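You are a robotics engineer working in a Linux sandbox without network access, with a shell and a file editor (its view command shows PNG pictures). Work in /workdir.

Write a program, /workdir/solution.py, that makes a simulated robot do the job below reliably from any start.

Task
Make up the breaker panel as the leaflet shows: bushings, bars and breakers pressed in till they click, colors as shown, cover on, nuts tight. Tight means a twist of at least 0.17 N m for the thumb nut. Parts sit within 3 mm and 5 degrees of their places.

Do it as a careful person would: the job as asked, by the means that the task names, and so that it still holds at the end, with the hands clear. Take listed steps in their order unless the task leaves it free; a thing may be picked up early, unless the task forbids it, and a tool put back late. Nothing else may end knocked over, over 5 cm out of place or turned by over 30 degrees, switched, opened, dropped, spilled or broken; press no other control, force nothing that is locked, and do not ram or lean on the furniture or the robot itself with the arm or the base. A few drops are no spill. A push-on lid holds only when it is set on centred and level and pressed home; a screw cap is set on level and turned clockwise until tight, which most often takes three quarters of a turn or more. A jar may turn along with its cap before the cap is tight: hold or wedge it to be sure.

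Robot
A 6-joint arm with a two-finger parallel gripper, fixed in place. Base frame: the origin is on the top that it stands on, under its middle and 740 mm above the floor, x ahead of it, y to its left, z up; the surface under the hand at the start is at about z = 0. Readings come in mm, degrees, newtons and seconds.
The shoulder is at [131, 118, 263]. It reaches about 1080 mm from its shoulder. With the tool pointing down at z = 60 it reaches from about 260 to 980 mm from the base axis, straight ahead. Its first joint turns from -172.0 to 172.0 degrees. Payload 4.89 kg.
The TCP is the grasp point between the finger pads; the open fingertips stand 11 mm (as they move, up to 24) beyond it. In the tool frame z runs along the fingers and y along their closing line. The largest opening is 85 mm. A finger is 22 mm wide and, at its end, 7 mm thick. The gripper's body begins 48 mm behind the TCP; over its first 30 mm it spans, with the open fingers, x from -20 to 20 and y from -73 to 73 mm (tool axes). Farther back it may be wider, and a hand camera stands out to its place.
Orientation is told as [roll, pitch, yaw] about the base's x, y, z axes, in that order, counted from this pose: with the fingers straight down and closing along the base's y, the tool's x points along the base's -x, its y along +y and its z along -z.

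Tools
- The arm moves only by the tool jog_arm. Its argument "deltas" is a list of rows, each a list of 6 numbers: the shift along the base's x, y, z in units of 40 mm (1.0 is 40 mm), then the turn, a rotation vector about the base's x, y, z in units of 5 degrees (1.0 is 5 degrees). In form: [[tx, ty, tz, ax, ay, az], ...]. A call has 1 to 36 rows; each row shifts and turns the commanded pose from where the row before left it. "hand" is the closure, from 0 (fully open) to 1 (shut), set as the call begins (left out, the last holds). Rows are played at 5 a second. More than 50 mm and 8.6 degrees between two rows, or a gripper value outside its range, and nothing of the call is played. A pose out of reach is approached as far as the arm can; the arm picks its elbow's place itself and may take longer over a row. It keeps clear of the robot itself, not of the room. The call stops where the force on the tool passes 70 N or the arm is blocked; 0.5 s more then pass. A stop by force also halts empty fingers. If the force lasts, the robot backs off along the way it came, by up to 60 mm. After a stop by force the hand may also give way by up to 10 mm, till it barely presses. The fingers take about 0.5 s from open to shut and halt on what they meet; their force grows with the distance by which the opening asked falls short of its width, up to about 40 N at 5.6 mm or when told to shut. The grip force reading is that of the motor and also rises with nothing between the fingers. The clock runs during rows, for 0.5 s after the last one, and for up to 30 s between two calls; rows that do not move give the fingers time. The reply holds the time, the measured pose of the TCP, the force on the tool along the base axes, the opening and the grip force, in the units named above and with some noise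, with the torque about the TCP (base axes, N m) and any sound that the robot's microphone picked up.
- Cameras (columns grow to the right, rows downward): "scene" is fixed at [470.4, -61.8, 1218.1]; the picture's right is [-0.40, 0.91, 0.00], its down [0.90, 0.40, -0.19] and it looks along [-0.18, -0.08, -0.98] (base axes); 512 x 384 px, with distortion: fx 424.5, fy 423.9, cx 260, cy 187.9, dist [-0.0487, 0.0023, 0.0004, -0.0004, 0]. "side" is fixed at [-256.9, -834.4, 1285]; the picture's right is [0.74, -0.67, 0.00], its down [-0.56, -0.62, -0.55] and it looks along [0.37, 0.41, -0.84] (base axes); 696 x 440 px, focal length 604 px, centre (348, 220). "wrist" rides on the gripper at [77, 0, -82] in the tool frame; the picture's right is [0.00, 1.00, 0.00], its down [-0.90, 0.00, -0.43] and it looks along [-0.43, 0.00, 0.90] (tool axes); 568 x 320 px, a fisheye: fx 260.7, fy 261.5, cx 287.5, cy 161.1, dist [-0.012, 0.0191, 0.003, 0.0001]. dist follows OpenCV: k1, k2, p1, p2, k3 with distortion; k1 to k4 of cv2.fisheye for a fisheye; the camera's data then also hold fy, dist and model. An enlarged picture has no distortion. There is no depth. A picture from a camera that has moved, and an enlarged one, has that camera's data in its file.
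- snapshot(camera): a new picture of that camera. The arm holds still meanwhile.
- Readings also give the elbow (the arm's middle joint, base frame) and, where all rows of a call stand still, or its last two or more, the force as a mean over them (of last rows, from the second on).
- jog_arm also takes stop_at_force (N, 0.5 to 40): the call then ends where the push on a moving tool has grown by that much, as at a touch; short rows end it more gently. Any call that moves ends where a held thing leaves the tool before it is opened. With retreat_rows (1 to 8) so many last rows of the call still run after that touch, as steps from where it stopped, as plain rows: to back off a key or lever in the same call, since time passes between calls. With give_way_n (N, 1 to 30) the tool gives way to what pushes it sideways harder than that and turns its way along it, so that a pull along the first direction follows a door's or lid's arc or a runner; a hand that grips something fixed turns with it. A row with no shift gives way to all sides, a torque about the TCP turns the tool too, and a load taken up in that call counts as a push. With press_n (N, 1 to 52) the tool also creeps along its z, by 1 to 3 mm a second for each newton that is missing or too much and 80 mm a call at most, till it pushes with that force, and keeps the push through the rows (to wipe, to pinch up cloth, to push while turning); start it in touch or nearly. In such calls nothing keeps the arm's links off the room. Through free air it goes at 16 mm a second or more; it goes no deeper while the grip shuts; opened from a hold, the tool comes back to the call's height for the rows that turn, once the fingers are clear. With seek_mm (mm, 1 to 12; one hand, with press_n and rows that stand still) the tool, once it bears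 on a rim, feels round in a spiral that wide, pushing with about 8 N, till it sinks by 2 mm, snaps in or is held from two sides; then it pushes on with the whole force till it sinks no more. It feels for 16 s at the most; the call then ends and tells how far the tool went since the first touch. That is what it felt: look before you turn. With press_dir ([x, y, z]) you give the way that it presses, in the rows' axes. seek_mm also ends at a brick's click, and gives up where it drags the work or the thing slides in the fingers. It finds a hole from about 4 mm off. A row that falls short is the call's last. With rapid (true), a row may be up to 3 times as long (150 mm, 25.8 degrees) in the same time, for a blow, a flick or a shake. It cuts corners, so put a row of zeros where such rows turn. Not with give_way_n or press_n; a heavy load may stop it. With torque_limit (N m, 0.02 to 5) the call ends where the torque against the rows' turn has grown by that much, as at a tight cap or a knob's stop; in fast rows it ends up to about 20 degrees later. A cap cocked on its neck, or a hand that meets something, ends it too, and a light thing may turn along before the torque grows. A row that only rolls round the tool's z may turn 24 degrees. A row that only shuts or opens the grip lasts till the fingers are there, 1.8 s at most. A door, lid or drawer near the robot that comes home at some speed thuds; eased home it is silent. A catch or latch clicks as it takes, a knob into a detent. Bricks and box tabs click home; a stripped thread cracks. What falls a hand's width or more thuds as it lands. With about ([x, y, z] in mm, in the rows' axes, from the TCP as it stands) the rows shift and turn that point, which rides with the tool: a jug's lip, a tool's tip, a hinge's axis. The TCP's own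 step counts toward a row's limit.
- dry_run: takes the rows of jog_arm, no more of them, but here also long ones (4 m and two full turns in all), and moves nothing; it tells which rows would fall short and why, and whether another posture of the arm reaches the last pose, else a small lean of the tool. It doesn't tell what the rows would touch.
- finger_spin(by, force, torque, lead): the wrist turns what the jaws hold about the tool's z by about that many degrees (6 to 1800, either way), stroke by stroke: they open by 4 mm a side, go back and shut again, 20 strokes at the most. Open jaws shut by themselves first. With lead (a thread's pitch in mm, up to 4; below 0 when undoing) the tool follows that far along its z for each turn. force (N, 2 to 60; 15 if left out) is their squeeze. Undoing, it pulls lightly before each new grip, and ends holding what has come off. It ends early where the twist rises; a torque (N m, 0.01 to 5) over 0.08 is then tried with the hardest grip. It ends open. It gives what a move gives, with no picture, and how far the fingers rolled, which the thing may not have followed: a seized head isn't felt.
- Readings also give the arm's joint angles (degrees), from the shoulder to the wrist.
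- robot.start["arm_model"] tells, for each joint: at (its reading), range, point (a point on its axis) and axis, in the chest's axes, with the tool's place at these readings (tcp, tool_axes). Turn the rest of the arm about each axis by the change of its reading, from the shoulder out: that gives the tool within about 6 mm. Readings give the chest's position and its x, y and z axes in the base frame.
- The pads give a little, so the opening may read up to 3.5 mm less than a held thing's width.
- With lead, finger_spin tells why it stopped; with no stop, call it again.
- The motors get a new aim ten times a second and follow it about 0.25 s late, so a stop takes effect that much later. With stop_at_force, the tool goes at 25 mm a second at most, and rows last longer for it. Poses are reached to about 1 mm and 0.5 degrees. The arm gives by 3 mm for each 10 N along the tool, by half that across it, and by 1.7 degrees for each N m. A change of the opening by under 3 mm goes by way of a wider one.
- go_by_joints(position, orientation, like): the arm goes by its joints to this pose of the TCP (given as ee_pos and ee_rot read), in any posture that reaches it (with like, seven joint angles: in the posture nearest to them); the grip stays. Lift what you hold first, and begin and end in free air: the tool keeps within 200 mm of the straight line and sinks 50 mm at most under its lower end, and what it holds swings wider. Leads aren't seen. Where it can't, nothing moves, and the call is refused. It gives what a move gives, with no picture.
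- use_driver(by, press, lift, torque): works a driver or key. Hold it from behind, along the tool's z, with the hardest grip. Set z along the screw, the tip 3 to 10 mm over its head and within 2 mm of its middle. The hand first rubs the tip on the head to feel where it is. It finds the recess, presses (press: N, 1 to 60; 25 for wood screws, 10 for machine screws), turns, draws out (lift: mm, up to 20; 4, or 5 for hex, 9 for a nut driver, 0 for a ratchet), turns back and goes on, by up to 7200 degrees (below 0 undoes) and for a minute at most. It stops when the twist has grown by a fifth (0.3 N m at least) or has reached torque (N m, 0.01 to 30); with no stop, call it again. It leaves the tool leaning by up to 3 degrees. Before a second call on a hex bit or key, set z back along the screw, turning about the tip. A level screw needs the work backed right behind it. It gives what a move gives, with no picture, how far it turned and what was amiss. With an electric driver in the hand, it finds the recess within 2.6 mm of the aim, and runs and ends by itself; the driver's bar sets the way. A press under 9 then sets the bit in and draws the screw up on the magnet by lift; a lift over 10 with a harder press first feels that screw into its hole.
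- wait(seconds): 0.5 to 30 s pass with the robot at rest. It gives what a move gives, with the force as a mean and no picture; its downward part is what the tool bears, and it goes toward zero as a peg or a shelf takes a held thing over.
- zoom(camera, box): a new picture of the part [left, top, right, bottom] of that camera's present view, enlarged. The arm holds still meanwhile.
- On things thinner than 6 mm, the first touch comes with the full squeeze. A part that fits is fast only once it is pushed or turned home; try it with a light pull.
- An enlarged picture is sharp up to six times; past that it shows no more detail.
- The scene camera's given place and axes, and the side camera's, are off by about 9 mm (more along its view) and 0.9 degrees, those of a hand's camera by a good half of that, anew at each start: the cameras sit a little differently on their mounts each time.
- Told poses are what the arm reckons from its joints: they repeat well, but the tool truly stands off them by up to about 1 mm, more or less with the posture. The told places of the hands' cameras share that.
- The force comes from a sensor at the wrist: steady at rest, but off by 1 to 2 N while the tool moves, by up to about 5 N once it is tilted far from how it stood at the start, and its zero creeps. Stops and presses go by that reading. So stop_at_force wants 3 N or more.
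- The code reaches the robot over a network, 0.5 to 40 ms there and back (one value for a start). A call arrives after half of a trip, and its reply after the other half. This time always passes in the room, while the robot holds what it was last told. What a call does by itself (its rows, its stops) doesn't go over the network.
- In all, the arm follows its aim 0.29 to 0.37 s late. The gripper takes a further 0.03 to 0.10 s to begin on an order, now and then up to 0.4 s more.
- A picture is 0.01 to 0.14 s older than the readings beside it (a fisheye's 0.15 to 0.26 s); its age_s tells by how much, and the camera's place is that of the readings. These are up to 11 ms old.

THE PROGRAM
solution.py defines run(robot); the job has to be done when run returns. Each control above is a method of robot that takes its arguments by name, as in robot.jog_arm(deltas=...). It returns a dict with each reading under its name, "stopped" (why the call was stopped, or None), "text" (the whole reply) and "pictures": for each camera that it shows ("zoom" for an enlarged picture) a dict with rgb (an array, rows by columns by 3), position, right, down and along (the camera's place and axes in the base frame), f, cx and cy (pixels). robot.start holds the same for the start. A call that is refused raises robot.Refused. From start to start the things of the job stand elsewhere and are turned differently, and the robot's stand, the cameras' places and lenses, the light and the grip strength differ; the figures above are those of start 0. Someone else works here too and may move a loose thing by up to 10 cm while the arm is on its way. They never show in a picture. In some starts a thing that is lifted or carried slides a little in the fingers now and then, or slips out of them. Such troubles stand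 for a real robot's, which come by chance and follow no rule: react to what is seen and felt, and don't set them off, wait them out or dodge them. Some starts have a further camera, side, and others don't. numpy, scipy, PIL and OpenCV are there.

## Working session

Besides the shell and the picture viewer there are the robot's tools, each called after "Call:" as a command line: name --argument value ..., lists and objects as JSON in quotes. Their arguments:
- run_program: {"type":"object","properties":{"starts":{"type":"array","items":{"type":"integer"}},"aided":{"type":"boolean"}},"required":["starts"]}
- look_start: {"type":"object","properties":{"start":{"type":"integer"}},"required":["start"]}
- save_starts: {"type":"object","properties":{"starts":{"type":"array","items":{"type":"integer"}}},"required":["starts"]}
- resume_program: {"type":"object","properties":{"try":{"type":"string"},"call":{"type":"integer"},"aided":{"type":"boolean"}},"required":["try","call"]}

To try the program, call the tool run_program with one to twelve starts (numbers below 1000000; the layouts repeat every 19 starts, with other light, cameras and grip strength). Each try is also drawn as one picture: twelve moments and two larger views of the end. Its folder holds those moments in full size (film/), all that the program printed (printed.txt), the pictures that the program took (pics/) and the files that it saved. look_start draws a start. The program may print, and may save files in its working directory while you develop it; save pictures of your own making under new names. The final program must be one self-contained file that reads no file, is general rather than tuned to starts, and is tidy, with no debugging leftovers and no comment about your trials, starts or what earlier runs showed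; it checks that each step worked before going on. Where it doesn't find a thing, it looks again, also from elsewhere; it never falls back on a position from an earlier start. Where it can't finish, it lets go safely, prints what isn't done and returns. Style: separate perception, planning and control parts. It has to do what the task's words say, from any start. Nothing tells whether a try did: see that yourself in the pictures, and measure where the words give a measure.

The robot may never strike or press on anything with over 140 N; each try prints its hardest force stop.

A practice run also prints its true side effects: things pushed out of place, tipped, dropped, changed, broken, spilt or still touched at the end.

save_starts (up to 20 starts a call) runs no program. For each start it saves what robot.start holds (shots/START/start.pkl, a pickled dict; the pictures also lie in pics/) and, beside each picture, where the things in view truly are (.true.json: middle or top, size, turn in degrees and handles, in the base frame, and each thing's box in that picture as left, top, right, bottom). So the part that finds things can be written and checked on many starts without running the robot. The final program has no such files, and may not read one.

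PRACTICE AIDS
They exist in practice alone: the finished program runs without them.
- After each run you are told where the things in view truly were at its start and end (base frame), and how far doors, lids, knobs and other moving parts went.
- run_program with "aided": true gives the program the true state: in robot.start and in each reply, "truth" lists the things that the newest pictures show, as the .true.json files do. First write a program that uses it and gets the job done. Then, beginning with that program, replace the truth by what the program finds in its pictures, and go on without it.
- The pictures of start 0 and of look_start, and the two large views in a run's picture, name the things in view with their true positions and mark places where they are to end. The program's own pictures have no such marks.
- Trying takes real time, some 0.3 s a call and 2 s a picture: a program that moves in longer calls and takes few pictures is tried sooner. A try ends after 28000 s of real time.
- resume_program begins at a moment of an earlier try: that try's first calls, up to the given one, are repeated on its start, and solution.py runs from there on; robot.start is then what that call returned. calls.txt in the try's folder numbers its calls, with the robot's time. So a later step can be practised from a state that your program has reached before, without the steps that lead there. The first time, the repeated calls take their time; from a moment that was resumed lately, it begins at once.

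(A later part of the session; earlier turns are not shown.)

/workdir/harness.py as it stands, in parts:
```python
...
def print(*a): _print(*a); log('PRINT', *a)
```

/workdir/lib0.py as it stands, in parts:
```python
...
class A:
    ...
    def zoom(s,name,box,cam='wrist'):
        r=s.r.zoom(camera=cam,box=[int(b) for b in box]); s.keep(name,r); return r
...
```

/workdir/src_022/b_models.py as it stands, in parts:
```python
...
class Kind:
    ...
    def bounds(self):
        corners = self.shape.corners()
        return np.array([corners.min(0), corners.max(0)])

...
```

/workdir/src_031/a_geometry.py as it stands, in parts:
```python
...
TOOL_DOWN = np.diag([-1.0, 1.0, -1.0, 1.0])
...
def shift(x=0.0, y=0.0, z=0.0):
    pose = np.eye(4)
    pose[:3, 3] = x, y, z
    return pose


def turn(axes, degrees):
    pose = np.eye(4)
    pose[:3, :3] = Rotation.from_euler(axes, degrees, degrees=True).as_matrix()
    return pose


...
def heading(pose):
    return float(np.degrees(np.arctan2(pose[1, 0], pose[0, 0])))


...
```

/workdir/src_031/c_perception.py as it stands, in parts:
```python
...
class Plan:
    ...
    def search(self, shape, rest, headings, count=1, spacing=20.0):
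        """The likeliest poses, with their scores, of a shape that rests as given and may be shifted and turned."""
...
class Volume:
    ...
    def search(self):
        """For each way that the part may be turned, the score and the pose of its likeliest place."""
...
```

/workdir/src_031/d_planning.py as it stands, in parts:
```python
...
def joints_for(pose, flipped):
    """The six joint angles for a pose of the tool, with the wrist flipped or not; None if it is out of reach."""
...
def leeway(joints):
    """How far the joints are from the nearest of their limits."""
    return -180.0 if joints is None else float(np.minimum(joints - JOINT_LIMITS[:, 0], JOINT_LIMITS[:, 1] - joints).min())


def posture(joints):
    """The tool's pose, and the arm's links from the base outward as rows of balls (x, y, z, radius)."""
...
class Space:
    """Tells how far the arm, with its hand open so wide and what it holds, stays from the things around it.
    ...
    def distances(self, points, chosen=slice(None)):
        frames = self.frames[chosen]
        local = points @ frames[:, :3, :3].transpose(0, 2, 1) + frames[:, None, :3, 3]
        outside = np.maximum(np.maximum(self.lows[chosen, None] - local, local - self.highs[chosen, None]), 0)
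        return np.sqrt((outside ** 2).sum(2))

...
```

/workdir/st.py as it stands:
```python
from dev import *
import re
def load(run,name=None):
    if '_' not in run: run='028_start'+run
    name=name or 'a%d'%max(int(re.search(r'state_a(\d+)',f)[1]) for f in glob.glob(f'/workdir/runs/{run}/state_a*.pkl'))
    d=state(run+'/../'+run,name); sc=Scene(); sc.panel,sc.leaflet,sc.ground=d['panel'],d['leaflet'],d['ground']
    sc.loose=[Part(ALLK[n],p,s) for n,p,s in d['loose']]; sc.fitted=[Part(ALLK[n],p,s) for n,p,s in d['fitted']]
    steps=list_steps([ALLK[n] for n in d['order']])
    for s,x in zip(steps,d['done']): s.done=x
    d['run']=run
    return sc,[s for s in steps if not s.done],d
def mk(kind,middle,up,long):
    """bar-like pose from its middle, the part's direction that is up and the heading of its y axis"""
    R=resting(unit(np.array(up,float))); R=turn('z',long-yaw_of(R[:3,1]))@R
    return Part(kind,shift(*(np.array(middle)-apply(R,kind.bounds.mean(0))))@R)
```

```bash
cd /workdir && cat src/f_job.py
```

```text
# ======================================================================================
# The job
# ======================================================================================

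SURVEY_STATIONS = [(340, -75), (590, -84), (630, -68), (590, -52), (340, -33), (590, -30), (590, -8), (590, 16), (360, 35)]
CALIBRATION_STATIONS = [(-70, 250, -90, 25), (70, 250, -90, 25), (70, 260, 0, 0), (-70, 260, 0, 15),
                        (-40, 270, 70, 25), (-20, 370, -45, 0)]
SEARCH_STATIONS = [(0, 3), (-70, 28), (70, 28), (0, -20)]
CLOSE_STATIONS = [(-50, 22), (50, 22), (0, -12)]
SEARCH_REACH, SURE, MOVES_PER_STEP = 150.0, 0.55, 24


class Rover:
    """Takes the hand and its camera about the scene, and picks things up and puts them down."""

    def __init__(self, arm, scene):
        self.arm, self.scene = arm, scene

    def space(self, opening=0.0, slack=0.0):
        return Space(self.scene.things(), max(self.arm.opening, opening), self.arm.load, slack)

    def route(self, goal, opening=0.0):
        arm = self.arm
        routes = (legs for slack in (0, 10) for legs in plan_routes(self.scene, self.space(opening, slack), arm.pose, goal, arm.flipped))
        return next((legs for legs in routes if arm.reaches(sum(legs, []))), None)

    def get_clear(self):
        """Get out of a posture from which no way leads to the hub; false if it isn't such a one."""
        arm, home = self.arm, hub(self.scene, self.arm.flipped)
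        if self.route(home):
            return False
        roomier = next((pose for pose in plan_retreats(self.space(), arm.pose, arm.flipped) if arm.reaches([pose])), None)
        if roomier is not None:
            arm.touch(roomier, 10)
        if not self.route(home) and not arm.touch(self.space().lifted(arm.pose, 170), 10) and self.space().bottom(arm.pose) > 160:
            arm.go_by_joints(home, joints_for(home, arm.flipped))
        return True

    def flip(self):
        """Bring the wrist to its other side."""
        arm, flipped = self.arm, self.arm.flipped
        goal = hub(self.scene, not flipped)
        for dz in (0, -20, 10):
            self.travel(raised(hub(self.scene, flipped), dz), flipped)
            try:
                return arm.go_by_joints(raised(goal, dz), joints_for(raised(goal, dz), not flipped))
            except Trouble as trouble:
                print(f"flipping the wrist: {trouble}")
        raise Unreachable("the wrist can't be flipped")

    def travel(self, goal, flipped=False, opening=None):
        arm = self.arm
        if flipped != arm.flipped:
            self.flip()
        legs = self.route(goal, opening or 0) or (self.get_clear() and self.route(goal, opening or 0))
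        if not legs:
            raise Unreachable("no clear way for the arm")
        arm.follow(legs, 32.0 if arm.load else 45.0, **({} if opening is None else {"hand": closure(opening)}))

    def look(self, target, radius, distance, azimuth, slant):
        """A view of a point from the wished station, or from the nearest one that the arm can get to."""
        for station in itertools.islice(plan_stations(self.scene, target, distance, azimuth, slant), 10):
            try:
                self.travel(station, False, 85)
            except Unreachable:
                continue
            return self.arm.picture(target, radius)
        raise Trouble("no station to look from")

    def lower(self, tool, slack=0.0):
        """Come down to a pose, or to within some slack of it if something is in the way."""
        arm = self.arm
        over = backed(tool, min(40, arm.pose[2, 3] - tool[2, 3]))
        legs = [[raised(over, arm.pose[2, 3] - over[2, 3])], [over], [tool]]
        if not arm.reaches(sum(legs, [])):
            raise Unreachable("the arm can't get down there")
        arm.follow(legs[:1])
        if not any(arm.touch(pose, 7) for pose in ([over] if abs(tool[2, 1]) > 0.05 else []) + [tool]):
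            arm.settle(tool)
        elif apart(arm.pose, tool)[0] < slack:
            arm.ease()
        else:
            raise Trouble("the hand met something on its way down")

    def grasp(self, transfer):
        """Close the fingers on a part from over it."""
        arm, part, pinch = self.arm, transfer.part, transfer.pinch
        self.lower(transfer.tool, 0 if self.scene.stands(part) else 3)
        arm.set_opening(0)
        if part.kind.family == "bar" and pinch.width == part.kind.grip_width and self.scene.stands(part) and arm.opening > 6:
            arm.set_opening(pinch.width + 3.5)
            arm.touch(raised(transfer.tool, -6), 4, pace=1.5)
            if arm.opening > pinch.width + 4.7:
                arm.rise(3.0, pace=3.0)
            arm.set_opening(0)
        if not max(4, 0.35 * pinch.width) < arm.opening < pinch.opening - 1.5:
            raise Trouble(f"the fingers missed the {part.kind.name}")
        held = inverse(arm.pose) @ transfer.tool @ inverse(pinch.hold)
        held[1, 3] -= apply(held, pinch.hold[:3, 3])[1]
        arm.load, arm.load_width = Part(part.kind, held), min(arm.opening, pinch.width)

    def carry(self, tool):
        """Lift the load clear and bring it over a pose of the tool."""
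        arm, space = self.arm, self.space()
        start, lifted = arm.pose, backed(arm.pose, 30)
        clear = drawn_clear(space, lifted)
        if arm.touch(lifted, 20):
            arm.touch(start, 25)
            self.let_go(min(85, arm.opening + 8))
            raise Trouble("it is caught on something")
        if apart(lifted, clear)[0] > 1:
            arm.touch(clear, 10)
        self.travel(space.lifted(tool, CARRY_HEIGHT), arm.flipped)

    def let_go(self, opening):
        arm = self.arm
        arm.ease()
        arm.load = None
        arm.set_opening(opening)
        if self.space().bottom(arm.pose) > 130:
            return
        way = [backed(arm.pose, 30)] if abs(arm.pose[2, 1]) > 0.05 else []
        if any(arm.touch(pose, 12) for pose in way) or arm.touch(self.space().lifted(raised(arm.pose, 20), 105), 12):
            raise Trouble("the hand caught on something on its way up")

    def set_down(self, tool):
        """From over a pose, put the load on the table, feeling for it."""
        arm = self.arm
        arm.settle(raised(tool, arm.pose[2, 3] - tool[2, 3]))
        lowest = self.scene.table[2, 3] + 0.5 - apply(tool, hand_points(round(arm.opening)))[:, 2].min()
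        if not arm.touch(raised(tool, 14), 6):
            arm.touch(raised(tool, max(lowest, -25)), 4, pace=1.2)
        self.let_go(min(85, arm.opening + 14))

    def drag(self, tool, way, flipped):
        """Draw a part along under the shut fingers."""
        arm = self.arm
        arm.set_opening(0)
        self.travel(raised(tool, 40), flipped)
        if arm.touch(raised(tool, -25), 4):
            arm.jog(rows_along([arm.pose, shift(*way) @ arm.pose], 3), press_n=7, press_dir=[0, 0, -1], stop_at_force=25)
        self.let_go(0)


class Scout:
    """Finds out what stands where."""

    def __init__(self, rover):
        self.rover, self.scene, self.lens = rover, rover.scene, rover.arm.lens

    def survey(self, round_):
        stations = [(radius + 35 * round_, azimuth + 9 * round_ * (-1) ** round_) for radius, azimuth in SURVEY_STATIONS]
        return [self.rover.look(apply(shift(*SHOULDER[:2]) @ turn("z", azimuth), [radius, 0, 0]), 260, 520, azimuth, 3)
                for radius, azimuth in stations]

    def find_fixtures(self):
        """Find the panel and the leaflet roughly; returns the views of the table."""
        for round_ in range(3):
            views = self.survey(round_)
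            self.lens.balance(views)
            panel_score, panel = find_panel(views)
            leaflet_score, leaflet = find_leaflet(views, panel)
            if panel_score > 0.6 and leaflet_score > 0.25:
                self.scene.panel, self.scene.leaflet = panel, leaflet
                return views
        raise Trouble("the panel or the leaflet can't be found")

    def calibrate_on_panel(self):
        scene, views = self.scene, []
        for round_ in range(3):
            views += [self.rover.look(apply(scene.panel, [-10, y, DECK_Z]), 130, distance + 20 * round_,
                                      heading(scene.panel) + azimuth + 12 * round_, slant)
                      for y, distance, azimuth, slant in CALIBRATION_STATIONS]
            panel = calibrate(views, self.lens, scene.panel)
            if panel is not None:
                scene.panel = panel
                return
            self.lens.mount = np.eye(4)
        raise Trouble("the views of the panel don't agree")

    def read_order(self, views):
        """The breakers that the leaflet shows, from slot 1 on."""
        scene = self.scene
        score, leaflet = find_leaflet(views, scene.panel)
        scene.leaflet = leaflet if score > 0.25 else scene.leaflet
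        for distance, around, slant in ((280, 0, 35), (320, 20, 42), (320, -20, 28), (380, 0, 45)):
            view = self.rover.look(apply(scene.leaflet, LEAFLET_VIEW_MIDDLE), 85, distance, heading(scene.leaflet) + around, slant)
            reading = read_leaflet(view, scene.leaflet)
            if reading is not None:
                scene.leaflet, order = reading
                return order
        raise Trouble("the leaflet can't be read")

    def take_stock(self, views, steps):
        """Find the parts that the steps need; while some are missing, the table is surveyed again from other stations."""
        scene = self.scene
        for round_ in range(3):
            views = views + (self.survey(round_) if round_ else [])
            for view in views[-len(SURVEY_STATIONS):]:
                view.screen(scene.fixtures())
            scene.loose = find_parts(views, [step.kind for step in steps], scene.table, scene.panel[:3, 3], 620)
            if not missing(scene, steps):
                break
        corners = [apply(part.pose, part.kind.corners) for part in scene.loose] + [apply(scene.panel, PANEL.corners())]
        scene.ground = ConvexHull(np.vstack(corners)[:, :2]).equations

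    def picture(self, target, radius):
        view = self.rover.arm.picture(target, radius)
        view.screen(self.scene.fixtures())
        return view

    def inspect(self, part):
        """Look at a standing part from where the hand is, and make sure that it lies about where it was thought to."""
        view = self.picture(part.middle, part.kind.radius + 30)
        seen = refit(view, part.kind, part.pose)
        if seen.score < 0.6:
            seen = max([seen] + find_parts([view], [part.kind], self.scene.table, part.middle, 25), key=lambda one: one.score)
        if seen.score < 0.45:
            self.scene.loose.remove(part)
            raise Trouble(f"the {part.kind.name} is no longer where it was")
        spin = wrap(heading(seen.pose) - heading(part.pose))
        spin = (spin + part.kind.period / 2) % part.kind.period - part.kind.period / 2 if part.kind.period else 0
        before, part.pose = part.pose, shift(*seen.pose[:3, 3]) @ turn("z", heading(part.pose) + spin)
        if apart(before, part.pose)[0] > 12 or abs(spin) > 10:
            raise Trouble(f"the {part.kind.name} has been moved")

    def look_in_hand(self, guess):
        """The load's pose in the tool's frame, as the camera sees it; None if it isn't seen near the guess."""
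        arm, kind = self.rover.arm, self.rover.arm.load.kind
        middle = apply(arm.pose @ guess, [kind.grip_offset, 0, kind.bounds[1, 2] / 2])
        view = self.picture(middle, min(kind.radius, 100 if kind is COVER else 60) + 18)
        arm.check_load()
        return find_in_hand(view, kind, arm.pose, guess)

    def views_of(self, middle, radius, distance, stations):
        views = [self.rover.look(middle, radius, distance, bearing(middle) + around, slant) for around, slant in stations]
        for view in views:
            view.screen(self.scene.fixtures() + [(part.kind.shape, part.pose) for part in self.scene.fitted])
        return views

    def still_there(self, views, part):
        if not self.scene.stands(part):
            seen = refit_freely(views, part.kind, part.pose)
            return seen.score > 0.5 and np.all(seen.off(part.pose) < (2.5, 2.5, 5))
        views = [view for view in clearest(views, part.middle) if view.sees(apply(part.pose, part.kind.corners)).mean() > 0.7]
        return not views or any(refit(view, part.kind, part.pose).score > 0.45 for view in views[:2])

    def look_closely(self, part, views, guesses):
        """A part that was made out roughly in some views, as closer ones show it."""
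        scene = self.scene
        scene.loose.append(part)
        try:
            close = self.views_of(part.middle, part.kind.size + 40, 230, CLOSE_STATIONS)
        finally:
            scene.loose.remove(part)
        for view in close:
            view.screen([(other.kind.shape, other.pose) for other in scene.loose])
        return find_tumbled(close + views[:1], scene, part.kind, part.middle, 36, [part.pose, *guesses])

    def check_leaflet(self):
        """See where the leaflet stands now: a falling part may have shifted it."""
        scene = self.scene
        for around in (0, -25):
            view = self.rover.look(apply(scene.leaflet, [40, -30, 0]), 260, 520, heading(scene.leaflet) + around, 3)
            score, leaflet = find_leaflet([view], scene.panel)
            if score > 0.3:
                scene.leaflet = leaflet
                return

    def search_around(self, middle, steps, lead):
        """Check the parts near a point, and look there for those that the steps need. Returns the doubtful finds."""
        scene, doubtful = self.scene, []
        views = self.views_of(middle, SEARCH_REACH + 40, 340, SEARCH_STATIONS)
        gone = [part for part in scene.loose if np.hypot(*(part.middle - middle)[:2]) < SEARCH_REACH and not self.still_there(views, part)]
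        scene.loose = [part for part in scene.loose if part not in gone]
        for view in views:
            view.screen([(part.kind.shape, part.pose) for part in scene.loose])
        for kind in missing(scene, steps):
            guesses = [scene.panel @ step.place for step in steps[:1] if step.kind is kind]
            guesses += [part.pose for part in [lead, *gone] if part.kind is kind]
            standing = [part.pose for part in find_parts(views[:1], [kind], scene.table, middle, SEARCH_REACH, scene.loose)]
            part = find_tumbled(views, scene, kind, middle, SEARCH_REACH, standing + guesses)
            if part.score > 0.24 and not (part.score > 0.6 and scene.stands(levelled(part, scene.table))):
                part = self.look_closely(part, views, guesses)
            expected = kind is lead.kind and np.all(part.off(lead.pose) < (6, 3, 10))
            if part.score > SURE - 0.12 * expected:
                scene.loose.append(levelled(part, scene.table))
                for view in views:
                    view.screen([(kind.shape, part.pose)])
            else:
                doubtful.append(levelled(part, scene.table))
        return doubtful

    def account_for(self, steps, lead):
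        """Search, from where a part was last known to be, till every part that some steps need is known.

        The longer the search lasts, the less clear a find has to be. A second round looks from elsewhere.
        """
        scene, doubtful = self.scene, []
        spots = plan_search(scene, lead.middle)
        if missing(scene, steps) and Space([(LEAFLET, scene.leaflet)], 0).distances(spots[0][None]).min() < 200:
            self.check_leaflet()
        for count, middle in enumerate(spots + [spot + [55, -45, 0] for spot in spots]):
            if not missing(scene, steps):
                return
            try:
                doubtful += self.search_around(middle, steps, lead)
            except Trouble as trouble:
                print(f"searching: {trouble}")
            least = np.interp(count, [1, 3, len(spots)], [SURE, 0.48, 0.38])
            for part in sorted(doubtful, key=lambda find: -find.score):
                if part.score > least and part.kind in missing(scene, steps) and not any(map(part.overlaps, scene.loose)):
                    scene.loose.append(part)
        if missing(scene, steps):
            raise Defeat(f"the {missing(scene, steps)[0].name} can't be found")


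def missing(scene, steps):
    return list((Counter(step.kind for step in steps) - Counter(part.kind for part in scene.loose)).elements())


class Fitter:
    """Puts the held part into its place, each family in its own way. `tool` is the pose that has it seated."""

    def __init__(self, rover):
        self.rover, self.arm, self.scene = rover, rover.arm, rover.scene

    def height_over(self, tool):
        return self.arm.pose[2, 3] - tool[2, 3]

    def click_in(self, tool):
        """Press what is under the hand home, and make sure that it clicks."""
        arm = self.arm
        arm.touch(raised(tool, -5), 12, pace=2.5)
        for seek in (2.5, 4.0):
            if not arm.heard("snap"):
                arm.press(18, **({"seek_mm": seek} if self.height_over(tool) > 2.5 else {}))
                arm.check_load()
        if not arm.heard("snap"):
            if self.height_over(tool) < 3:
                arm.load = None
            raise Trouble("it didn't click")

    def press_home(self, tool, flipped):
        """With the shut fingers, press down a part that has fallen into its seat; it may have clicked as it fell."""
        self.arm.set_opening(0)
        self.rover.travel(raised(tool, HOVER), flipped)
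        self.rover.lower(raised(tool, 17))
        self.arm.touch(raised(tool, -4), 10, pace=2.0)
        self.arm.press(24)
        self.arm.ease()
        if abs(self.height_over(tool)) > 2.5:
            raise Trouble("it doesn't go home")
        self.rover.let_go(0)

    def fit_bushing(self, step, tool):
        self.rover.lower(raised(tool, 11))
        self.click_in(tool)
        self.rover.let_go(step.kind.grip_width + 7)

    def fit_bar(self, step, tool):
        """The wall keeps the holding hand from going all the way down: it leans, lets the bar drop in and then presses on it."""
        arm, goal = self.arm, self.scene.panel @ step.place
        tool = goal @ turn("y", BAR_ROLL) @ inverse(goal) @ tool
        self.rover.lower(raised(tool, 12))
        arm.touch(raised(tool, 5), 4, pace=1.5)
        arm.load = None
        arm.set_opening(step.kind.grip_width + 4.5)
        tool[:3, 3] = apply(goal, step.kind.press_point) - fingertip_reach(0) * tool[:3, 2]
        arm.move(backed(tool, 14), 10)
        arm.set_opening(0)
        if not arm.heard("snap"):
            self.click_in(tool)
        self.rover.let_go(7)

    def fit_breaker(self, step, tool):
        """It comes down a little aside, to clear its neighbour."""
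        self.rover.lower(raised(shift(*self.scene.panel[:3, 1] * -2) @ tool, 24))
        self.arm.move(raised(tool, 22), 3)
        self.arm.settle(raised(tool, 22))
        self.click_in(tool)
        self.rover.let_go(step.kind.grip_width + 10)

    def slip_over_studs(self, tool, slack, force):
        """Lower what is held till it is within some slack of its place, feeling round for the studs if it stops short."""
        self.rover.lower(raised(tool, 21))
        self.arm.touch(raised(tool, -3), force, pace=2.0)
        for seek in (3.0, 6.0):
            if self.height_over(tool) > slack:
                self.arm.press(force, seek_mm=seek)
                self.arm.check_load()
        if self.height_over(tool) > slack:
            raise Trouble("it doesn't go onto the stud")

    def fit_cover(self, step, tool):
        self.slip_over_studs(tool, 3.5, 13)
        self.rover.let_go(step.kind.grip_width + 7)

    def fit_nut(self, step, tool):
        self.slip_over_studs(tool, 8.5, 5)
        self.rover.let_go(step.kind.grip_width + 7)
        self.tighten(step)

    def sight_nut(self, seat, start):
        """How far a nut stands from its seat, as seen from both ends of a stroke."""
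        views = []
        for tool in (start @ turn("z", STROKE), start):
            self.arm.move(tool)
            views.append(self.arm.picture(apply(seat, [0, 0, 10]), 28))
        offset = find_nut(views, seat)
        if offset is None:
            raise Trouble("the nut isn't on its stud")
        return offset

    def run_down(self, seat, start):
        """Turn a nut down to its seat in light strokes that keep clear of the toggles."""
        arm = self.arm
        for _ in range(4):
            height = self.sight_nut(seat, start)[2]
            if height < 0.6:
                break
            for _ in range(int(360 * (height - 0.2) / STROKE)):
                arm.jog([STILL] * 2 + [[0, 0, 0, 0, 0, -STROKE / 20]] * 4, hand=closure(NUT.grip_width - 2))
                back = difference(arm.pose, start) / ROW_UNITS * [0.2, 0.2, 0.2, 0, 0, 0.25]
                arm.jog([STILL] * 2 + [back.tolist()] * 4, hand=closure(29.5))

    def tighten(self, step):
        """Centre the hand on a nut, run it down and twist it tight."""
        arm, seat = self.arm, self.scene.panel @ step.place
        start, flipped = plan_strokes(self.scene, step, arm.flipped)
        self.rover.travel(raised(start, 30), flipped, 30)
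        start = shift(*self.sight_nut(seat, raised(start, 30))[:2]) @ start
        self.rover.lower(start)
        self.run_down(seat, start)
        for torque in [0.27] * 12 + [0.22] * 4:
            arm.move(start)
            arm.call("finger_spin", by=STROKE - 5, lead=1.0, force=35, torque=torque)
            if "rose to the torque" in arm.reading["text"]:
                break
        else:
            raise Trouble("the nut doesn't get tight")
        if self.sight_nut(seat, start)[2] > 1.8:
            raise Trouble("the nut is tight but not down on the cover")
        arm.rise(30)


class Job:
    """The steps in their order, each tried again from what is seen if it goes wrong."""

    def __init__(self, robot):
        self.arm, self.scene, self.steps = Arm(robot), Scene(), []
        self.rover = Rover(self.arm, self.scene)
        self.scout, self.fitter = Scout(self.rover), Fitter(self.rover)
        self.lead = None        # the part last dealt with, where it is thought to be

    @property
    def open_steps(self):
        return [step for step in self.steps if not step.done]

    def prepare(self):
        self.arm.move(raised(self.arm.pose, max(0, 400 - self.arm.pose[2, 3])))
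        views = self.scout.find_fixtures()
        self.scout.calibrate_on_panel()
        self.steps = list_steps(self.scout.read_order(views))
        self.scout.take_stock(views, self.steps)
        self.lead = Part(self.steps[0].kind, self.scene.panel)

    def pick(self, transfer):
        """Take hold of a part. Unless that works out, it has to be looked for anew."""
        scene, part = self.scene, transfer.part
        self.lead = part
        scene.failed.append(transfer.tool)
        self.rover.travel(transfer.hover(scene), transfer.flipped, transfer.pinch.opening)
        if scene.stands(part):
            self.scout.inspect(part)
        scene.loose.remove(part)
        self.rover.grasp(transfer)

    def put_down(self, tool):
        load = self.arm.load
        self.rover.carry(tool)
        self.lead = Part(load.kind, tool @ load.pose)
        self.rover.set_down(tool)

    def mark_done(self, step):
        self.scene.fitted.append(Part(step.kind, self.scene.panel @ step.place))
        self.scene.failed.clear()
        step.done = True

    def fit(self, step, transfer):
        """Take a part, bring it to its place and fit it, allowing for what it slides in the fingers on the way."""
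        arm, goal = self.arm, self.scene.panel @ step.place
        self.pick(transfer)
        if not -4.5 < arm.opening - step.kind.grip_width < 8:
            arm.load = None
            raise Trouble(f"the fingers missed the {step.kind.name}")
        held = arm.load.pose
        first, noticeable = self.scout.look_in_hand(held), (1.0, 1.5)
        if first is None:
            first, noticeable = held, (3.0, 3.0)
        elif np.any(np.greater(apart(held, first), (5.5, 6))):
            held = first
        self.rover.carry(tool_for(goal, held, step.kind, transfer.place))
        second = self.scout.look_in_hand(first)
        if second is None:
            raise Trouble("it sits askew in the fingers")
        if np.any(np.greater(apart(first, second), noticeable)):
            held = second @ inverse(first) @ held
        arm.load.pose, self.lead = held, Part(step.kind, goal)
        arm.sounds.clear()
        getattr(self.fitter, "fit_" + step.kind.family)(step, tool_for(goal, held, step.kind, transfer.place))
        self.mark_done(step)

    def finish_in_place(self, step, part):
        """Finish a step whose part lies in its seat already; false if it isn't there or can't be dealt with so."""
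        scene, family = self.scene, step.kind.family
        if np.any(part.off(scene.panel @ step.place) > (2.2, {"cover": 2, "nut": 9.5}.get(family, 13), 1 if family == "cover" else 5)):
            return False
        press = None if family in ("cover", "nut") else plan_press(scene, step, part)
        if press is None and family not in ("cover", "nut"):
            return False
        scene.loose.remove(part)
        self.lead = part
        if press:
            scene.failed.append(press[0])
            self.fitter.press_home(*press)
        elif family == "nut":
            self.fitter.tighten(step)
        self.mark_done(step)
        return True

    def relocate(self, parts, step):
        """Lay one of some parts on a free spot; if none can be pinched, draw one to where there is more room."""
        scene = self.scene
        for part in parts:
            transfer = plan_relocation(scene, part, step)
            if transfer:
                self.pick(transfer)
                return self.put_down(transfer.place)
        part, drag = parts[0], plan_drag(scene, parts[0])
        scene.loose.remove(part)
        self.lead = part
        if drag is None:
            scene.failed.clear()
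            raise Trouble(f"the {part.kind.name} can't be got hold of")
        scene.failed.append(course(drag[1]))
        self.lead = Part(part.kind, shift(*drag[1] / 2) @ part.pose)
        return self.rover.drag(*drag)

    def advance(self, step):
        """Make one move toward a step. A part that has tumbled comes first: it is fitted from where it lies, or righted."""
        scene = self.scene
        self.scout.account_for(self.open_steps, self.lead)
        parts = [part for part in scene.loose if not scene.stands(part)][:1] or [part for part in scene.loose if part.kind is step.kind]
        if parts[0].kind is not step.kind:
            return self.relocate(parts, next(later for later in self.open_steps if later.kind is parts[0].kind))
        if self.finish_in_place(step, parts[0]):
            return None
        handy = scene.stands(parts[0]) or (tilt(parts[0].pose) < 20 and step.kind.family != "bar")
        transfer = plan_fit(scene, step, parts) if handy else None
        return self.fit(step, transfer) if transfer else self.relocate(parts, step)

    def free_hand(self):
        """Put down what is still held, and get the hand up into the clear."""
        arm = self.arm
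        if arm.load:
            self.lead = Part(arm.load.kind, arm.pose @ arm.load.pose)
        place = plan_return(self.scene, arm.load, arm.pose, arm.opening, arm.flipped) if arm.holds_load() else None
        if place is None:
            self.rover.let_go(min(85, arm.opening + 6))
        else:
            self.put_down(place)

    def attempt(self, move, *arguments):
        """Make a move; true if it worked out. If not, the hand is freed for the next one."""
        for action in [functools.partial(move, *arguments)] + [self.free_hand] * 3:
            try:
                action()
                return action != self.free_hand
            except Trouble as trouble:
                print(f"{', '.join(map(str, arguments)) or 'on the way'}: {trouble}")
        return False

    def complete(self, step):
        for _ in range(MOVES_PER_STEP):
            self.attempt(self.advance, step)
            if step.done:
                return
        raise Defeat(f"the {step} doesn't work out")

    def withdraw(self):
        self.rover.travel(hub(self.scene, self.arm.flipped), self.arm.flipped)

    def carry_out(self):
        if not any(self.attempt(self.prepare) for _ in range(3)):
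            raise Defeat("the panel and its leaflet can't be made out")
        for step in self.steps:
            self.complete(step)


def run(robot):
    job = Job(robot)
    try:
        job.carry_out()
    except Defeat as defeat:
        print(f"stopped: {defeat}")
    job.attempt(job.withdraw)
    undone = "; ".join(map(str, job.open_steps)) if job.steps else "everything"
    print(f"Not done: {undone}" if undone else "The panel is made up.")
```

```bash
cd /workdir && grep -rn -i "leant\|leaned\|lean on\|leans on" runs/03[01]_*/printed.txt runs/028_*/printed.txt runs/03[01]_*/log.txt runs/028_*/log.txt 2>/dev/null | cut -c1-400 | head -30; ls runs/031_start52 | head -30
```

```text
runs/030_start46/log.txt:286:308 jog touch<set_down<put_down<relocate {deltas: 25, stop_at_force: 4} t586 [379.6, 327.0, 56.1] [-0.2, 60.0, 178.8] F [0.3, 1.5, -2.1] M [-0.19, -0.12, -0.15] w 22.1 the forearm leant on something, up to 80 N | hardest press of base, trunk or arm so far: 79 N | stops so far: 1 | stopped in row 10: the arm was blocked (forearm on something outside); the commanded pose
runs/031_start52/log.txt:215:228 jog touch<set_down<put_down<relocate {deltas: 16, stop_at_force: 4} t358 [431.1, 279.0, 25.2] [-0.4, 58.5, 169.8] F [-1.2, -1.4, -1.2] M [0.06, -0.23, 0.23] w 28.1 the forearm leant on something, up to 43 N | hardest press of base, trunk or arm so far: 43 N
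runs/031_start52/log.txt:216:229 jog set_opening<let_go<set_down<put_down {deltas: 2, hand: 0.51} t359 [431.3, 279.0, 25.5] [-0.6, 58.6, 169.6] F [-1.52, -1.17, -0.96] M [0.03, -0.21, 0.17] w 42.4 the forearm leant on something, up to 56 N | hardest press of base, trunk or arm so far: 56 N
runs/031_start52/log.txt:217:230 jog touch<let_go<set_down<put_down {deltas: 27, stop_at_force: 12} t366 [431.0, 278.8, 124.4] [-0.4, 58.5, 169.8] F [-1.7, -1.5, -2.2] M [0.05, -0.39, 0.22] w 42.4 the forearm leant on something, up to 56 N | hardest press of base, trunk or arm so far: 56 N
runs/031_start53/log.txt:159:181 jog touch<set_down<put_down<relocate {deltas: 17, stop_at_force: 4} t299 [448.4, 304.2, 39.2] [0.1, 58.1, 170.9] F [-0.6, -0.6, 1.5] M [0.01, 0.12, 0.09] w 32.9 the forearm leant on something, up to 79 N | hardest press of base, trunk or arm so far: 78 N | stops so far: 1 | stopped in row 17: the arm was blocked (forearm on something outside); the commanded pose is
runs/031_start53/log.txt:582:632 jog touch<set_down<put_down<relocate {deltas: 25, stop_at_force: 6} t1070 [483.1, 256.3, 43.4] [-0.2, 59.8, 164.5] F [0.2, -0.9, 2.1] M [0.07, 0.23, 0.1] w 27.4 the forearm leant on something, up to 23 N | hardest press of base, trunk or arm so far: 78 N | stops so far: 1
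runs/031_start53/log.txt:583:633 jog touch<set_down<put_down<relocate {deltas: 18, stop_at_force: 4} t1071 [483.2, 256.5, 44.2] [-0.8, 60.0, 164.1] F [0.1, -0.9, 1.7] M [0.05, 0.19, 0.1] w 27.4 the forearm leant on something, up to 81 N | hardest press of base, trunk or arm so far: 81 N | stops so far: 2 | stopped in row 5: the arm was blocked (forearm on something outside); the commanded pose is 
runs/031_start53/log.txt:584:634 jog set_opening<let_go<set_down<put_down {deltas: 2, hand: 0.52} t1072 [483.4, 256.9, 44.9] [-1.1, 60.1, 163.8] F [-0.13, -0.72, 1.81] M [0.05, 0.19, 0.11] w 41.1 the forearm leant on something, up to 57 N | hardest press of base, trunk or arm so far: 81 N | stops so far: 2
runs/031_start53/log.txt:585:635 jog touch<let_go<set_down<put_down {deltas: 22, stop_at_force: 12} t1077 [482.8, 256.6, 124.2] [-0.8, 60.0, 164.1] F [0.1, -0.8, 1.8] M [0.04, 0.17, 0.07] w 41.1 the forearm leant on something, up to 55 N | hardest press of base, trunk or arm so far: 81 N | stops so far: 2
runs/028_start40/log.txt:314:269 jog touch<set_down<put_down<relocate {deltas: 16, stop_at_force: 4} t624 [480.9, 202.3, 48.6] [-0.3, 59.4, 159.4] F [0.5, 0.3, 0.1] M [0.05, 0.11, -0.05] w 27.4 the forearm leant on something, up to 77 N | hardest press of base, trunk or arm so far: 76 N | stops so far: 1 | stopped in row 8: the arm was blocked (forearm on something outside); the commanded pose is 
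runs/028_start40/log.txt:351:301 jog touch<set_down<put_down<relocate {deltas: 17, stop_at_force: 4} t712 [481.3, 202.7, 52.4] [-0.5, 60.0, 159.3] F [0.3, 0.2, 0.2] M [0.07, 0.09, -0.03] w 27.4 the forearm leant on something, up to 78 N | hardest press of base, trunk or arm so far: 77 N | stops so far: 2 | stopped in row 6: the arm was blocked (forearm on something outside); the commanded pose is 
runs/028_start43/log.txt:548:477 jog touch<set_down<put_down<relocate {deltas: 16, stop_at_force: 4} t1160 [463.2, 279.2, 45.4] [0.7, 59.3, 169.0] F [2.2, -1.3, 2.5] M [0.13, 0.48, 0.17] w 27.2 the forearm leant on something, up to 79 N | hardest press of base, trunk or arm so far: 78 N | stops so far: 1 | stopped in row 10: the arm was blocked (forearm on something outside); the commanded pose is
calls.txt
film
film.png
fish.pkl
log.txt
pics
printed.txt
solution.py
state_a1.pkl
state_a10.pkl
state_a11.pkl
state_a12.pkl
state_a13.pkl
state_a14.pkl
state_a15.pkl
state_a16.pkl
state_a17.pkl
state_a18.pkl
state_a19.pkl
state_a2.pkl
state_a20.pkl
state_a21.pkl
state_a22.pkl
state_a23.pkl
state_a24.pkl
state_a25.pkl
state_a26.pkl
state_a27.pkl
state_a28.pkl
state_a29.pkl
```

```bash
cd /workdir && cat dev.py | head -40; cat harness.py | head -80; cat > t40.py <<'E'
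from st import *
cases=[('030_start46',[379.6, 327.0, 56.1],[-0.2, 60.0, 178.8]),('031_start52',[431.1, 279.0, 25.2],[-0.4, 58.5, 169.8]),('031_start53',[448.4, 304.2, 39.2],[0.1, 58.1, 170.9]),('031_start53',[483.2, 256.5, 44.2],[-0.8, 60.0, 164.1]),('028_start40',[480.9, 202.3, 48.6],[-0.3, 59.4, 159.4]),('028_start43',[463.2, 279.2, 45.4],[0.7, 59.3, 169.0])]
np.set_printoptions(precision=0,suppress=True,linewidth=160)
for run,p,r in cases:
    pose=shift(*p)@turn('xyz',r)@TOOL_DOWN
    print(run,'z',pose[:3,2].round(2))
    for fl in (False,True):
        j=joints_for(pose,fl)
        if j is None: print(fl,None); continue
        _,links=posture(j)
        print(' ',fl,j,'leeway %.0f'%leeway(j),'lowest', [int((l[:,2]-l[:,3]).min()) for l in links], 'wrist',links[5][-1],'w2',links[6][-1],'centre',links[7][-1])
E
python t40.py; grep -n "PEDESTAL\b" -A6 src/b_models.py | head -40
```

```text
import glob,pickle,time,sys
for f in sorted(glob.glob('/workdir/src/[a-g]_*.py')): exec(compile(open(f).read(),f,'exec'))
from mont import mont
from off import L
np.set_printoptions(suppress=True,linewidth=170,precision=2)
def toolpose(r): return shift(*r['ee_pos'])@turn('xyz',r['ee_rot'])@TOOL_DOWN
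def view(run,name,lens,dist):
    p=L(run,name); return View(p,lens,dist,[(gripper_shape(p['last']['grip_width']),toolpose(p['last'])),(PEDESTAL,np.eye(4))])
def draw(v,items,im=None):
    im=(np.clip(v.rgb/v.lens.white*170,0,255)*(.6+.4*(v.weights()>0)[...,None])).astype('u1').copy() if im is None else im
    for sh,pose in items:
        for u in v.project(visible_outline(v,sh,pose)[0]): cv2.circle(im,(int(u[0]*16),int(u[1]*16)),14,(0,255,0),-1,cv2.LINE_AA,4)
    return im
def fmt(p): return f'{p[:3,3].round(2)} {heading(p):.2f}'
ALLK = {k.name: k for k in [COVER, NUT, FEEDER_BUSHING, CABLE_BUSHING, NEUTRAL_BAR, GROUND_BAR, *BREAKERS.values()]}
def state(run,name):
    d=pickle.load(open(glob.glob(f'/workdir/runs/{run}*/state_{name}.pkl')[0],'rb')); d['lens']=Lens(d['mount'],d['white']); d['off']=np.median(d['offsets'],0); return d
def zview(run,n,d,point=None,dist=None):
    p=L(run,f'z{n:04d}'); T=shift(*d['off'])@toolpose(p['last'])
    v=View(p,d['lens'],dist or np.linalg.norm(np.array(p['position'])-(apply(T,point) if point is not None else 0)),[(gripper_shape(p['last']['grip_width']),T),(PEDESTAL,np.eye(4))]); return v,T


# ---------------------------------------------------------------- dev harness
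import pickle, time, os, sys, traceback
np.set_printoptions(suppress=True, linewidth=200, precision=2)
LOG = open('log.txt', 'w')
def log(*a): LOG.write(' '.join(map(str, a)) + '\n'); LOG.flush()
def fmt(p): return f'{p[:3,3].round(2)} {Rotation.from_matrix(p[:3,:3]).as_euler("xyz",degrees=True).round(1)}'
class Spy:
    def __init__(s, r):
        s.r = r; s.start = r.start; s.Refused = r.Refused; s.n = STATE['call'] if STATE else 0; s.t0 = time.time()
        if STATE:
            s.start = dict(r.wait(seconds=0.5)); s.n += 1
            s.start['pictures'] = {'wrist': dict(pickle.loads(FISH), rgb=np.zeros((320, 568, 3)))}
        s.last = s.start
    def __getattr__(s, name):
        def f(**k):
            s.n += 1
            who = '<'.join(fr.name for fr in traceback.extract_stack()[::-1][1:7] if fr.name not in ('call', 'jog', 'follow', 'run', '<module>', '<listcomp>'))
            try: r = getattr(s.r, name)(**k)
            except Exception as e: log(s.n, name, 'REFUSED', e); raise
            if r.get('truth'): s.last_truth = r['truth']['things'] if isinstance(r['truth'], dict) else r['truth']
            if name in ('zoom', 'snapshot'):
                if 'wrist' in s.start.get('pictures', {}) and not os.path.exists('fish.pkl'): pickle.dump({a: b for a, b in s.start['pictures']['wrist'].items() if a != 'rgb'}, open('fish.pkl', 'wb'))
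                d = dict(r); d['last'] = {a: b for a, b in s.last.items() if a != 'pictures'}; d['who'] = who
                pickle.dump(d, open(f'z{s.n:04d}.pkl', 'wb')); log(s.n, name, who, k.get('box'))
            elif name == 'dry_run':
                if 'fall short' in r['text']: log(s.n, 'DRY', who[:44], r['text'][-260:])
            else:
                s.last = r
                o = {a: (len(b) if a == 'deltas' else round(b, 2) if isinstance(b, float) else b) for a, b in k.items() if a not in ('press_dir', 'like', 'position', 'orientation')}
                x = [l for l in r['text'].split('\n') if not l.startswith(('joint', 'elbow', 'chest', 'ee_', 'time', 'force:', 'ft_', 'grip', 'mean force'))]
                log(s.n, name[:3], who[:44], str(o).replace("'", ''), f"t{r['time']:.0f}", r['ee_pos'], r['ee_rot'], 'F', r.get('mean force', r['force']), 'M', r['ft_torque'], 'w', r['grip_width'], ' | '.join(x))
            return r
        return f
ALLK = {k.name: k for k in [COVER, NUT, FEEDER_BUSHING, CABLE_BUSHING, NEUTRAL_BAR, GROUND_BAR, *BREAKERS.values()]}
def save(job, name, **more):
    sc = job.scene; pl = lambda ps: [(p.kind.name, p.pose, p.score) for p in ps]
    d = dict(mount=job.arm.lens.mount, white=job.arm.lens.white, offsets=[job.arm.offset], drifts=job.arm.drifts, panel=sc.panel, leaflet=sc.leaflet, ground=sc.ground,
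             order=[s.kind.name for s in job.steps if s.kind.slots], done=[s.done for s in job.steps], call=job.arm.robot.n,
             loose=pl(sc.loose), fitted=pl(sc.fitted), lead=(job.lead.kind.name, job.lead.pose), failed=sc.failed, load=job.arm.load and pl([job.arm.load]), load_width=job.arm.load_width, **more)
    pickle.dump(d, open(f'state_{name}.pkl', 'wb')); log('SAVED', name, 'at call', d['call'], 'real', round(time.time() - job.arm.robot.t0))
def restore(job, d):
    sc = job.scene; lp = lambda ps: [Part(ALLK[n], p, s) for n, p, s in ps]
    job.arm.drifts = d.get('drifts', []); job.arm.lens.mount, job.arm.lens.white, offs, sc.panel, sc.leaflet, sc.ground, job.lead = (d[k] for k in ('mount', 'white', 'offsets', 'panel', 'leaflet', 'ground', 'lead'))
    job.arm.offset = np.median(offs, 0)
    job.lead = Part(ALLK[job.lead[0]], job.lead[1]) if isinstance(job.lead, tuple) else Part(NUT, shift(*job.lead))
    job.steps = list_steps([ALLK[n] for n in d['order']])
    for s, x in zip(job.steps, d['done']): s.done = x
    sc.loose, sc.fitted = lp(d['loose']), lp(d['fitted']); job.arm.load = d['load'] and lp(d['load'])[0]; job.arm.load_width = d['load_width']
def spy_on(owner, name, show):
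    old = getattr(owner, name) if owner else globals()[name]
    def new(*a, **k):
        t = time.process_time(); r = old(*a, **k); log('  ', name.upper(), show(r, *a), f'{time.process_time() - t:.1f}s'); return r
    setattr(owner, name, new) if owner else globals().__setitem__(name, new)
def fpart(p): return p and f'{p.kind.name} {p.middle.round(1)} up {p.pose[2, :3].round(2)} h {heading(p.pose):.0f} s {p.score:.2f}'
spy_on(None, 'find_in_hand', lambda r, v, kind, tool, held: (kind.name, None if r is None else difference(held, r).round(1).tolist()))
spy_on(None, 'find_nut', lambda r, *a: r)
spy_on(None, 'find_panel', lambda r, *a: round(r[0], 2))
spy_on(None, 'find_leaflet', lambda r, *a: round(r[0], 2))
spy_on(None, 'find_parts', lambda r, *a: [fpart(p) for p in r] if len(r) < 5 else (len(r), sorted(round(p.score, 2) for p in r)[:4]))
spy_on(None, 'plan_relocation', lambda r, sc, part, st: (fpart(part), r and (r.pinch.width, r.flipped, fmt(r.tool @ TOOL_DOWN), fmt(r.place @ TOOL_DOWN), (r.place @ inverse(r.pinch.hold))[2, :3].round(2))))
spy_on(None, 'find_tumbled', lambda r, v, sc, k, m, reach, *a: (reach, m.round(), fpart(r)))
spy_on(None, 'plan_drag', lambda r, *a: r and (fmt(r[0] @ TOOL_DOWN), r[1]))
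spy_on(None, 'plan_press', lambda r, *a: r and fmt(r[0] @ TOOL_DOWN))
spy_on(None, 'plan_retreats', lambda r, *a: (len(r), r and fmt(r[0] @ TOOL_DOWN)))
spy_on(Scout, 'inspect', lambda r, s, p: fpart(p))
_print = print
def print(*a): _print(*a); log('PRINT', *a)
030_start46 z [ 1. -0. -0.]
  False [  49.   60.  137.  245.  132. -149.] leeway 21 lowest [41, 201, 209, 423, 252, 64, 62, 53, 95] wrist [222. 197. 103.  38.] w2 [131. 276. 103.  40.] centre [170. 331. 177.  42.]
  True [  49.   34.  123.   26. -132.   31.] leeway 33 lowest [41, 201, 209, 559, 394, 213, 211, 135, 95] wrist [310. 298. 252.  38.] w2 [219. 376. 252.  40.] centre [170. 331. 177.  42.]
031_start52 z [ 1. -0. -1.]
  False [  40.   64.  134.  244.  130. -148.] leeway 23 lowest [41, 201, 209, 397, 227, 40, 38, 29, 67] wrist [256. 172.  79.  38.] w2 [179. 265.  79.  40.] centre [228. 314. 152.  42.]
  True [  40.   39.  122.   27. -130.   32.] leeway 35 lowest [41, 201, 209, 538, 371, 186, 184, 109, 67] wrist [362. 260. 224.  38.] w2 [285. 352. 224.  40.] centre [228. 314. 152.  42.]
031_start53 z [ 1. -0. -1.]
  False [  41.   59.  132.  237.  131. -148.] leeway 23 lowest [41, 201, 209, 425, 249, 57, 55, 46, 82] wrist [276. 196.  95.  38.] w2 [198. 286.  95.  40.] centre [246. 337. 167.  42.]
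  True [  41.   39.  116.   21. -131.   32.] leeway 34 lowest [41, 201, 209, 539, 378, 200, 198, 125, 82] wrist [381. 286. 239.  38.] w2 [303. 377. 239.  40.] centre [246. 337. 167.  42.]
031_start53 z [ 1. -0. -0.]
  False [  34.   60.  131.  240.  131. -150.] leeway 21 lowest [41, 201, 209, 419, 244, 52, 50, 40, 83] wrist [297. 168.  90.  38.] w2 [230. 268.  90.  40.] centre [281. 311. 165.  42.]
  True [  34.   38.  118.   24. -131.   30.] leeway 34 lowest [41, 201, 209, 542, 380, 202, 200, 123, 83] wrist [407. 242. 240.  38.] w2 [339. 342. 240.  40.] centre [281. 311. 165.  42.]
028_start40 z [ 1. -0. -1.]
  False [  28.   60.  136.  244.  130. -150.] leeway 21 lowest [41, 201, 209, 419, 247, 59, 57, 47, 89] wrist [287. 131.  97.  38.] w2 [230. 236.  97.  40.] centre [285. 274. 172.  42.]
  True [  28.   36.  122.   26. -130.   30.] leeway 35 lowest [41, 201, 209, 553, 389, 208, 206, 129, 89] wrist [405. 194. 246.  38.] w2 [347. 300. 246.  40.] centre [285. 274. 172.  42.]
028_start43 z [ 1. -0. -1.]
  False [  37.   59.  132.  239.  131. -150.] leeway 21 lowest [41, 201, 209, 423, 248, 56, 54, 45, 86] wrist [283. 180.  95.  38.] w2 [210. 275.  95.  40.] centre [260. 322. 169.  42.]
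  True [  37.   38.  118.   23. -131.   30.] leeway 34 lowest [41, 201, 209, 544, 383, 204, 202, 126, 86] wrist [390. 262. 243.  38.] w2 [317. 357. 243.  40.] centre [260. 322. 169.  42.]
226:PEDESTAL = Shape(20.0).box((-130, 155), (-220, 130), (68, 102))
227-TABLE = Shape(1000.0).box((-1500, 1500), (-1500, 1500), (-50, 0))
228-
229-
230-def fingertip_reach(opening):
231-    """How far the fingertips stand beyond the TCP."""
232-    return float(np.interp(opening, [17, 25, 34.5, 42.5, 55, 68.5, 77, 85], [24.2, 23.9, 23, 22.2, 19.7, 16.6, 13.7, 10.7]))
--
261:        known = [(PEDESTAL, np.eye(4)), (PANEL, self.panel), (LEAFLET, self.leaflet)]
262-        return [(shape, pose) for shape, pose in known if pose is not None]
263-
264-    def things(self, without=None, table=True):
265-        parts = [(part.kind.shape, part.pose) for part in self.loose + self.fitted if part is not without]
266-        return [(TABLE, self.table)] * table + self.fixtures() + parts
267-
```

```bash
cd /workdir && cat >> t40.py <<'E'
print()
for (run,p,r),name in zip(cases,['a5']*6):
    for f in sorted(glob.glob(f'runs/{run}/state_a*.pkl'),key=lambda f:int(re.search(r'state_a(\d+)',f)[1]))[:1]:
        sc,steps,d=load(run,re.search(r'state_(a\d+)',f)[1])
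        pose=shift(*p)@turn('xyz',r)@TOOL_DOWN; _,links=posture(joints_for(pose,False))
        outer=links[3:].reshape(-1,4)
        for part in sc.loose:
            s=Space([(part.kind.shape,part.pose)],20); g=(s.distances(outer[:,:3])-outer[:,3]).min()
            if g<80: print(run,part.kind.name,part.middle,'h %.0f'%heading(part.pose),'gap %.0f'%g, part.kind.bounds.ravel())
E
python t40.py | tail -14; ls runs/031_start53/film; grep -n "COVER" src/b_models.py | head
```

```text
  True [  34.   38.  118.   24. -131.   30.] leeway 34 lowest [41, 201, 209, 542, 380, 202, 200, 123, 83] wrist [407. 242. 240.  38.] w2 [339. 342. 240.  40.] centre [281. 311. 165.  42.]
028_start40 z [ 1. -0. -1.]
  False [  28.   60.  136.  244.  130. -150.] leeway 21 lowest [41, 201, 209, 419, 247, 59, 57, 47, 89] wrist [287. 131.  97.  38.] w2 [230. 236.  97.  40.] centre [285. 274. 172.  42.]
  True [  28.   36.  122.   26. -130.   30.] leeway 35 lowest [41, 201, 209, 553, 389, 208, 206, 129, 89] wrist [405. 194. 246.  38.] w2 [347. 300. 246.  40.] centre [285. 274. 172.  42.]
028_start43 z [ 1. -0. -1.]
  False [  37.   59.  132.  239.  131. -150.] leeway 21 lowest [41, 201, 209, 423, 248, 56, 54, 45, 86] wrist [283. 180.  95.  38.] w2 [210. 275.  95.  40.] centre [260. 322. 169.  42.]
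  True [  37.   38.  118.   23. -131.   30.] leeway 34 lowest [41, 201, 209, 544, 383, 204, 202, 126, 86] wrist [390. 262. 243.  38.] w2 [317. 357. 243.  40.] centre [260. 322. 169.  42.]

030_start46 cover [252. 228.  12.] h 8 gap 40 [-100. -167.    0.  114.  167.   22.]
031_start52 cover [260. 228.  12.] h 9 gap 16 [-100. -167.    0.  114.  167.   22.]
031_start53 cover [278. 202.  12.] h -6 gap 33 [-100. -167.    0.  114.  167.   22.]
031_start53 cover [278. 202.  12.] h -6 gap 26 [-100. -167.    0.  114.  167.   22.]
028_start40 cover [272. 183.  11.] h 0 gap 31 [-100. -167.    0.  114.  167.   22.]
028_start43 cover [288. 198.  12.] h 5 gap 33 [-100. -167.    0.  114.  167.   22.]
00_0s.png
01_54s.png
02_139s.png
03_241s.png
04_379s.png
05_594s.png
06_920s.png
07_1137s.png
08_1399s.png
09_1726s.png
10_2241s.png
11_2673s.png
160:FLOOR_Z, DECK_Z, RIM_Z, COVER_Z, NUT_Z, STUD_TOP_Z, STUD_Y = 20.0, 27.0, 82.0, 84.7, 87.1, 100.0, 153.0
172:COVER, NUT = panel_cover(), thumb_nut()
279:        solid = [(TABLE, self.table)] + [(other.kind.shape, other.pose) for other in self.fitted if part.kind is not COVER]
```

View /workdir/start0/pics/000_side.png

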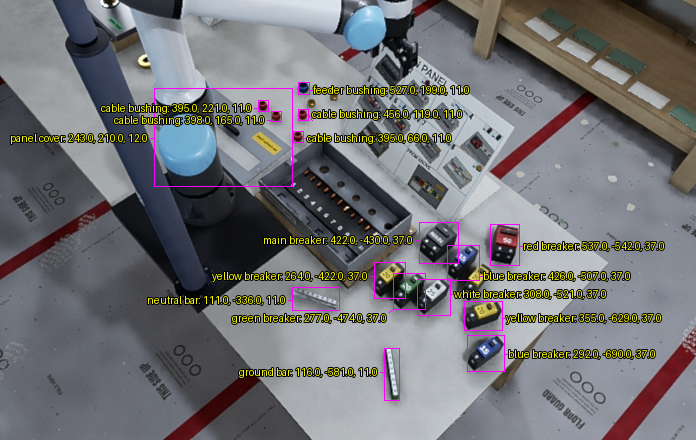

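```bash
cd /workdir && cp solution.py solution_dev031.py && cat > solution.py <<'E'
import pickle
def run(robot):
    r = robot.wait(seconds=0.5)
    print(r["text"])
    for cam in ("scene", "side"):
        try:
            s = robot.snapshot(camera=cam)
            p = s["pictures"][cam]
            import numpy as np
            d = np.array([300., 220., 80.]) - p["position"]
            u = p["cx"] + p["f"] * (d @ np.array(p["right"])) / (d @ np.array(p["along"])); v = p["cy"] + p["f"] * (d @ np.array(p["down"])) / (d @ np.array(p["along"]))
            robot.zoom(camera=cam, box=[int(max(0, u - 110)), int(max(0, v - 80)), int(u + 110), int(v + 80)])
        except robot.Refused as e:
            print(cam, e)
E
ls runs/031_start53/pics | head -5; ls runs/031_start52/pics | head -5;  sed -n 179,183p runs/031_start53/calls.txt | cut -c1-200
```

```text
000_scene.json
000_scene.png
000_side.json
000_side.png
000_wrist.json
000_scene.json
000_scene.png
000_side.json
000_side.png
000_wrist.json
179 288.6 s jog_arm
180 294.2 s jog_arm
181 298.8 s jog_arm
182 300.0 s jog_arm
183 305.1 s jog_arm
```

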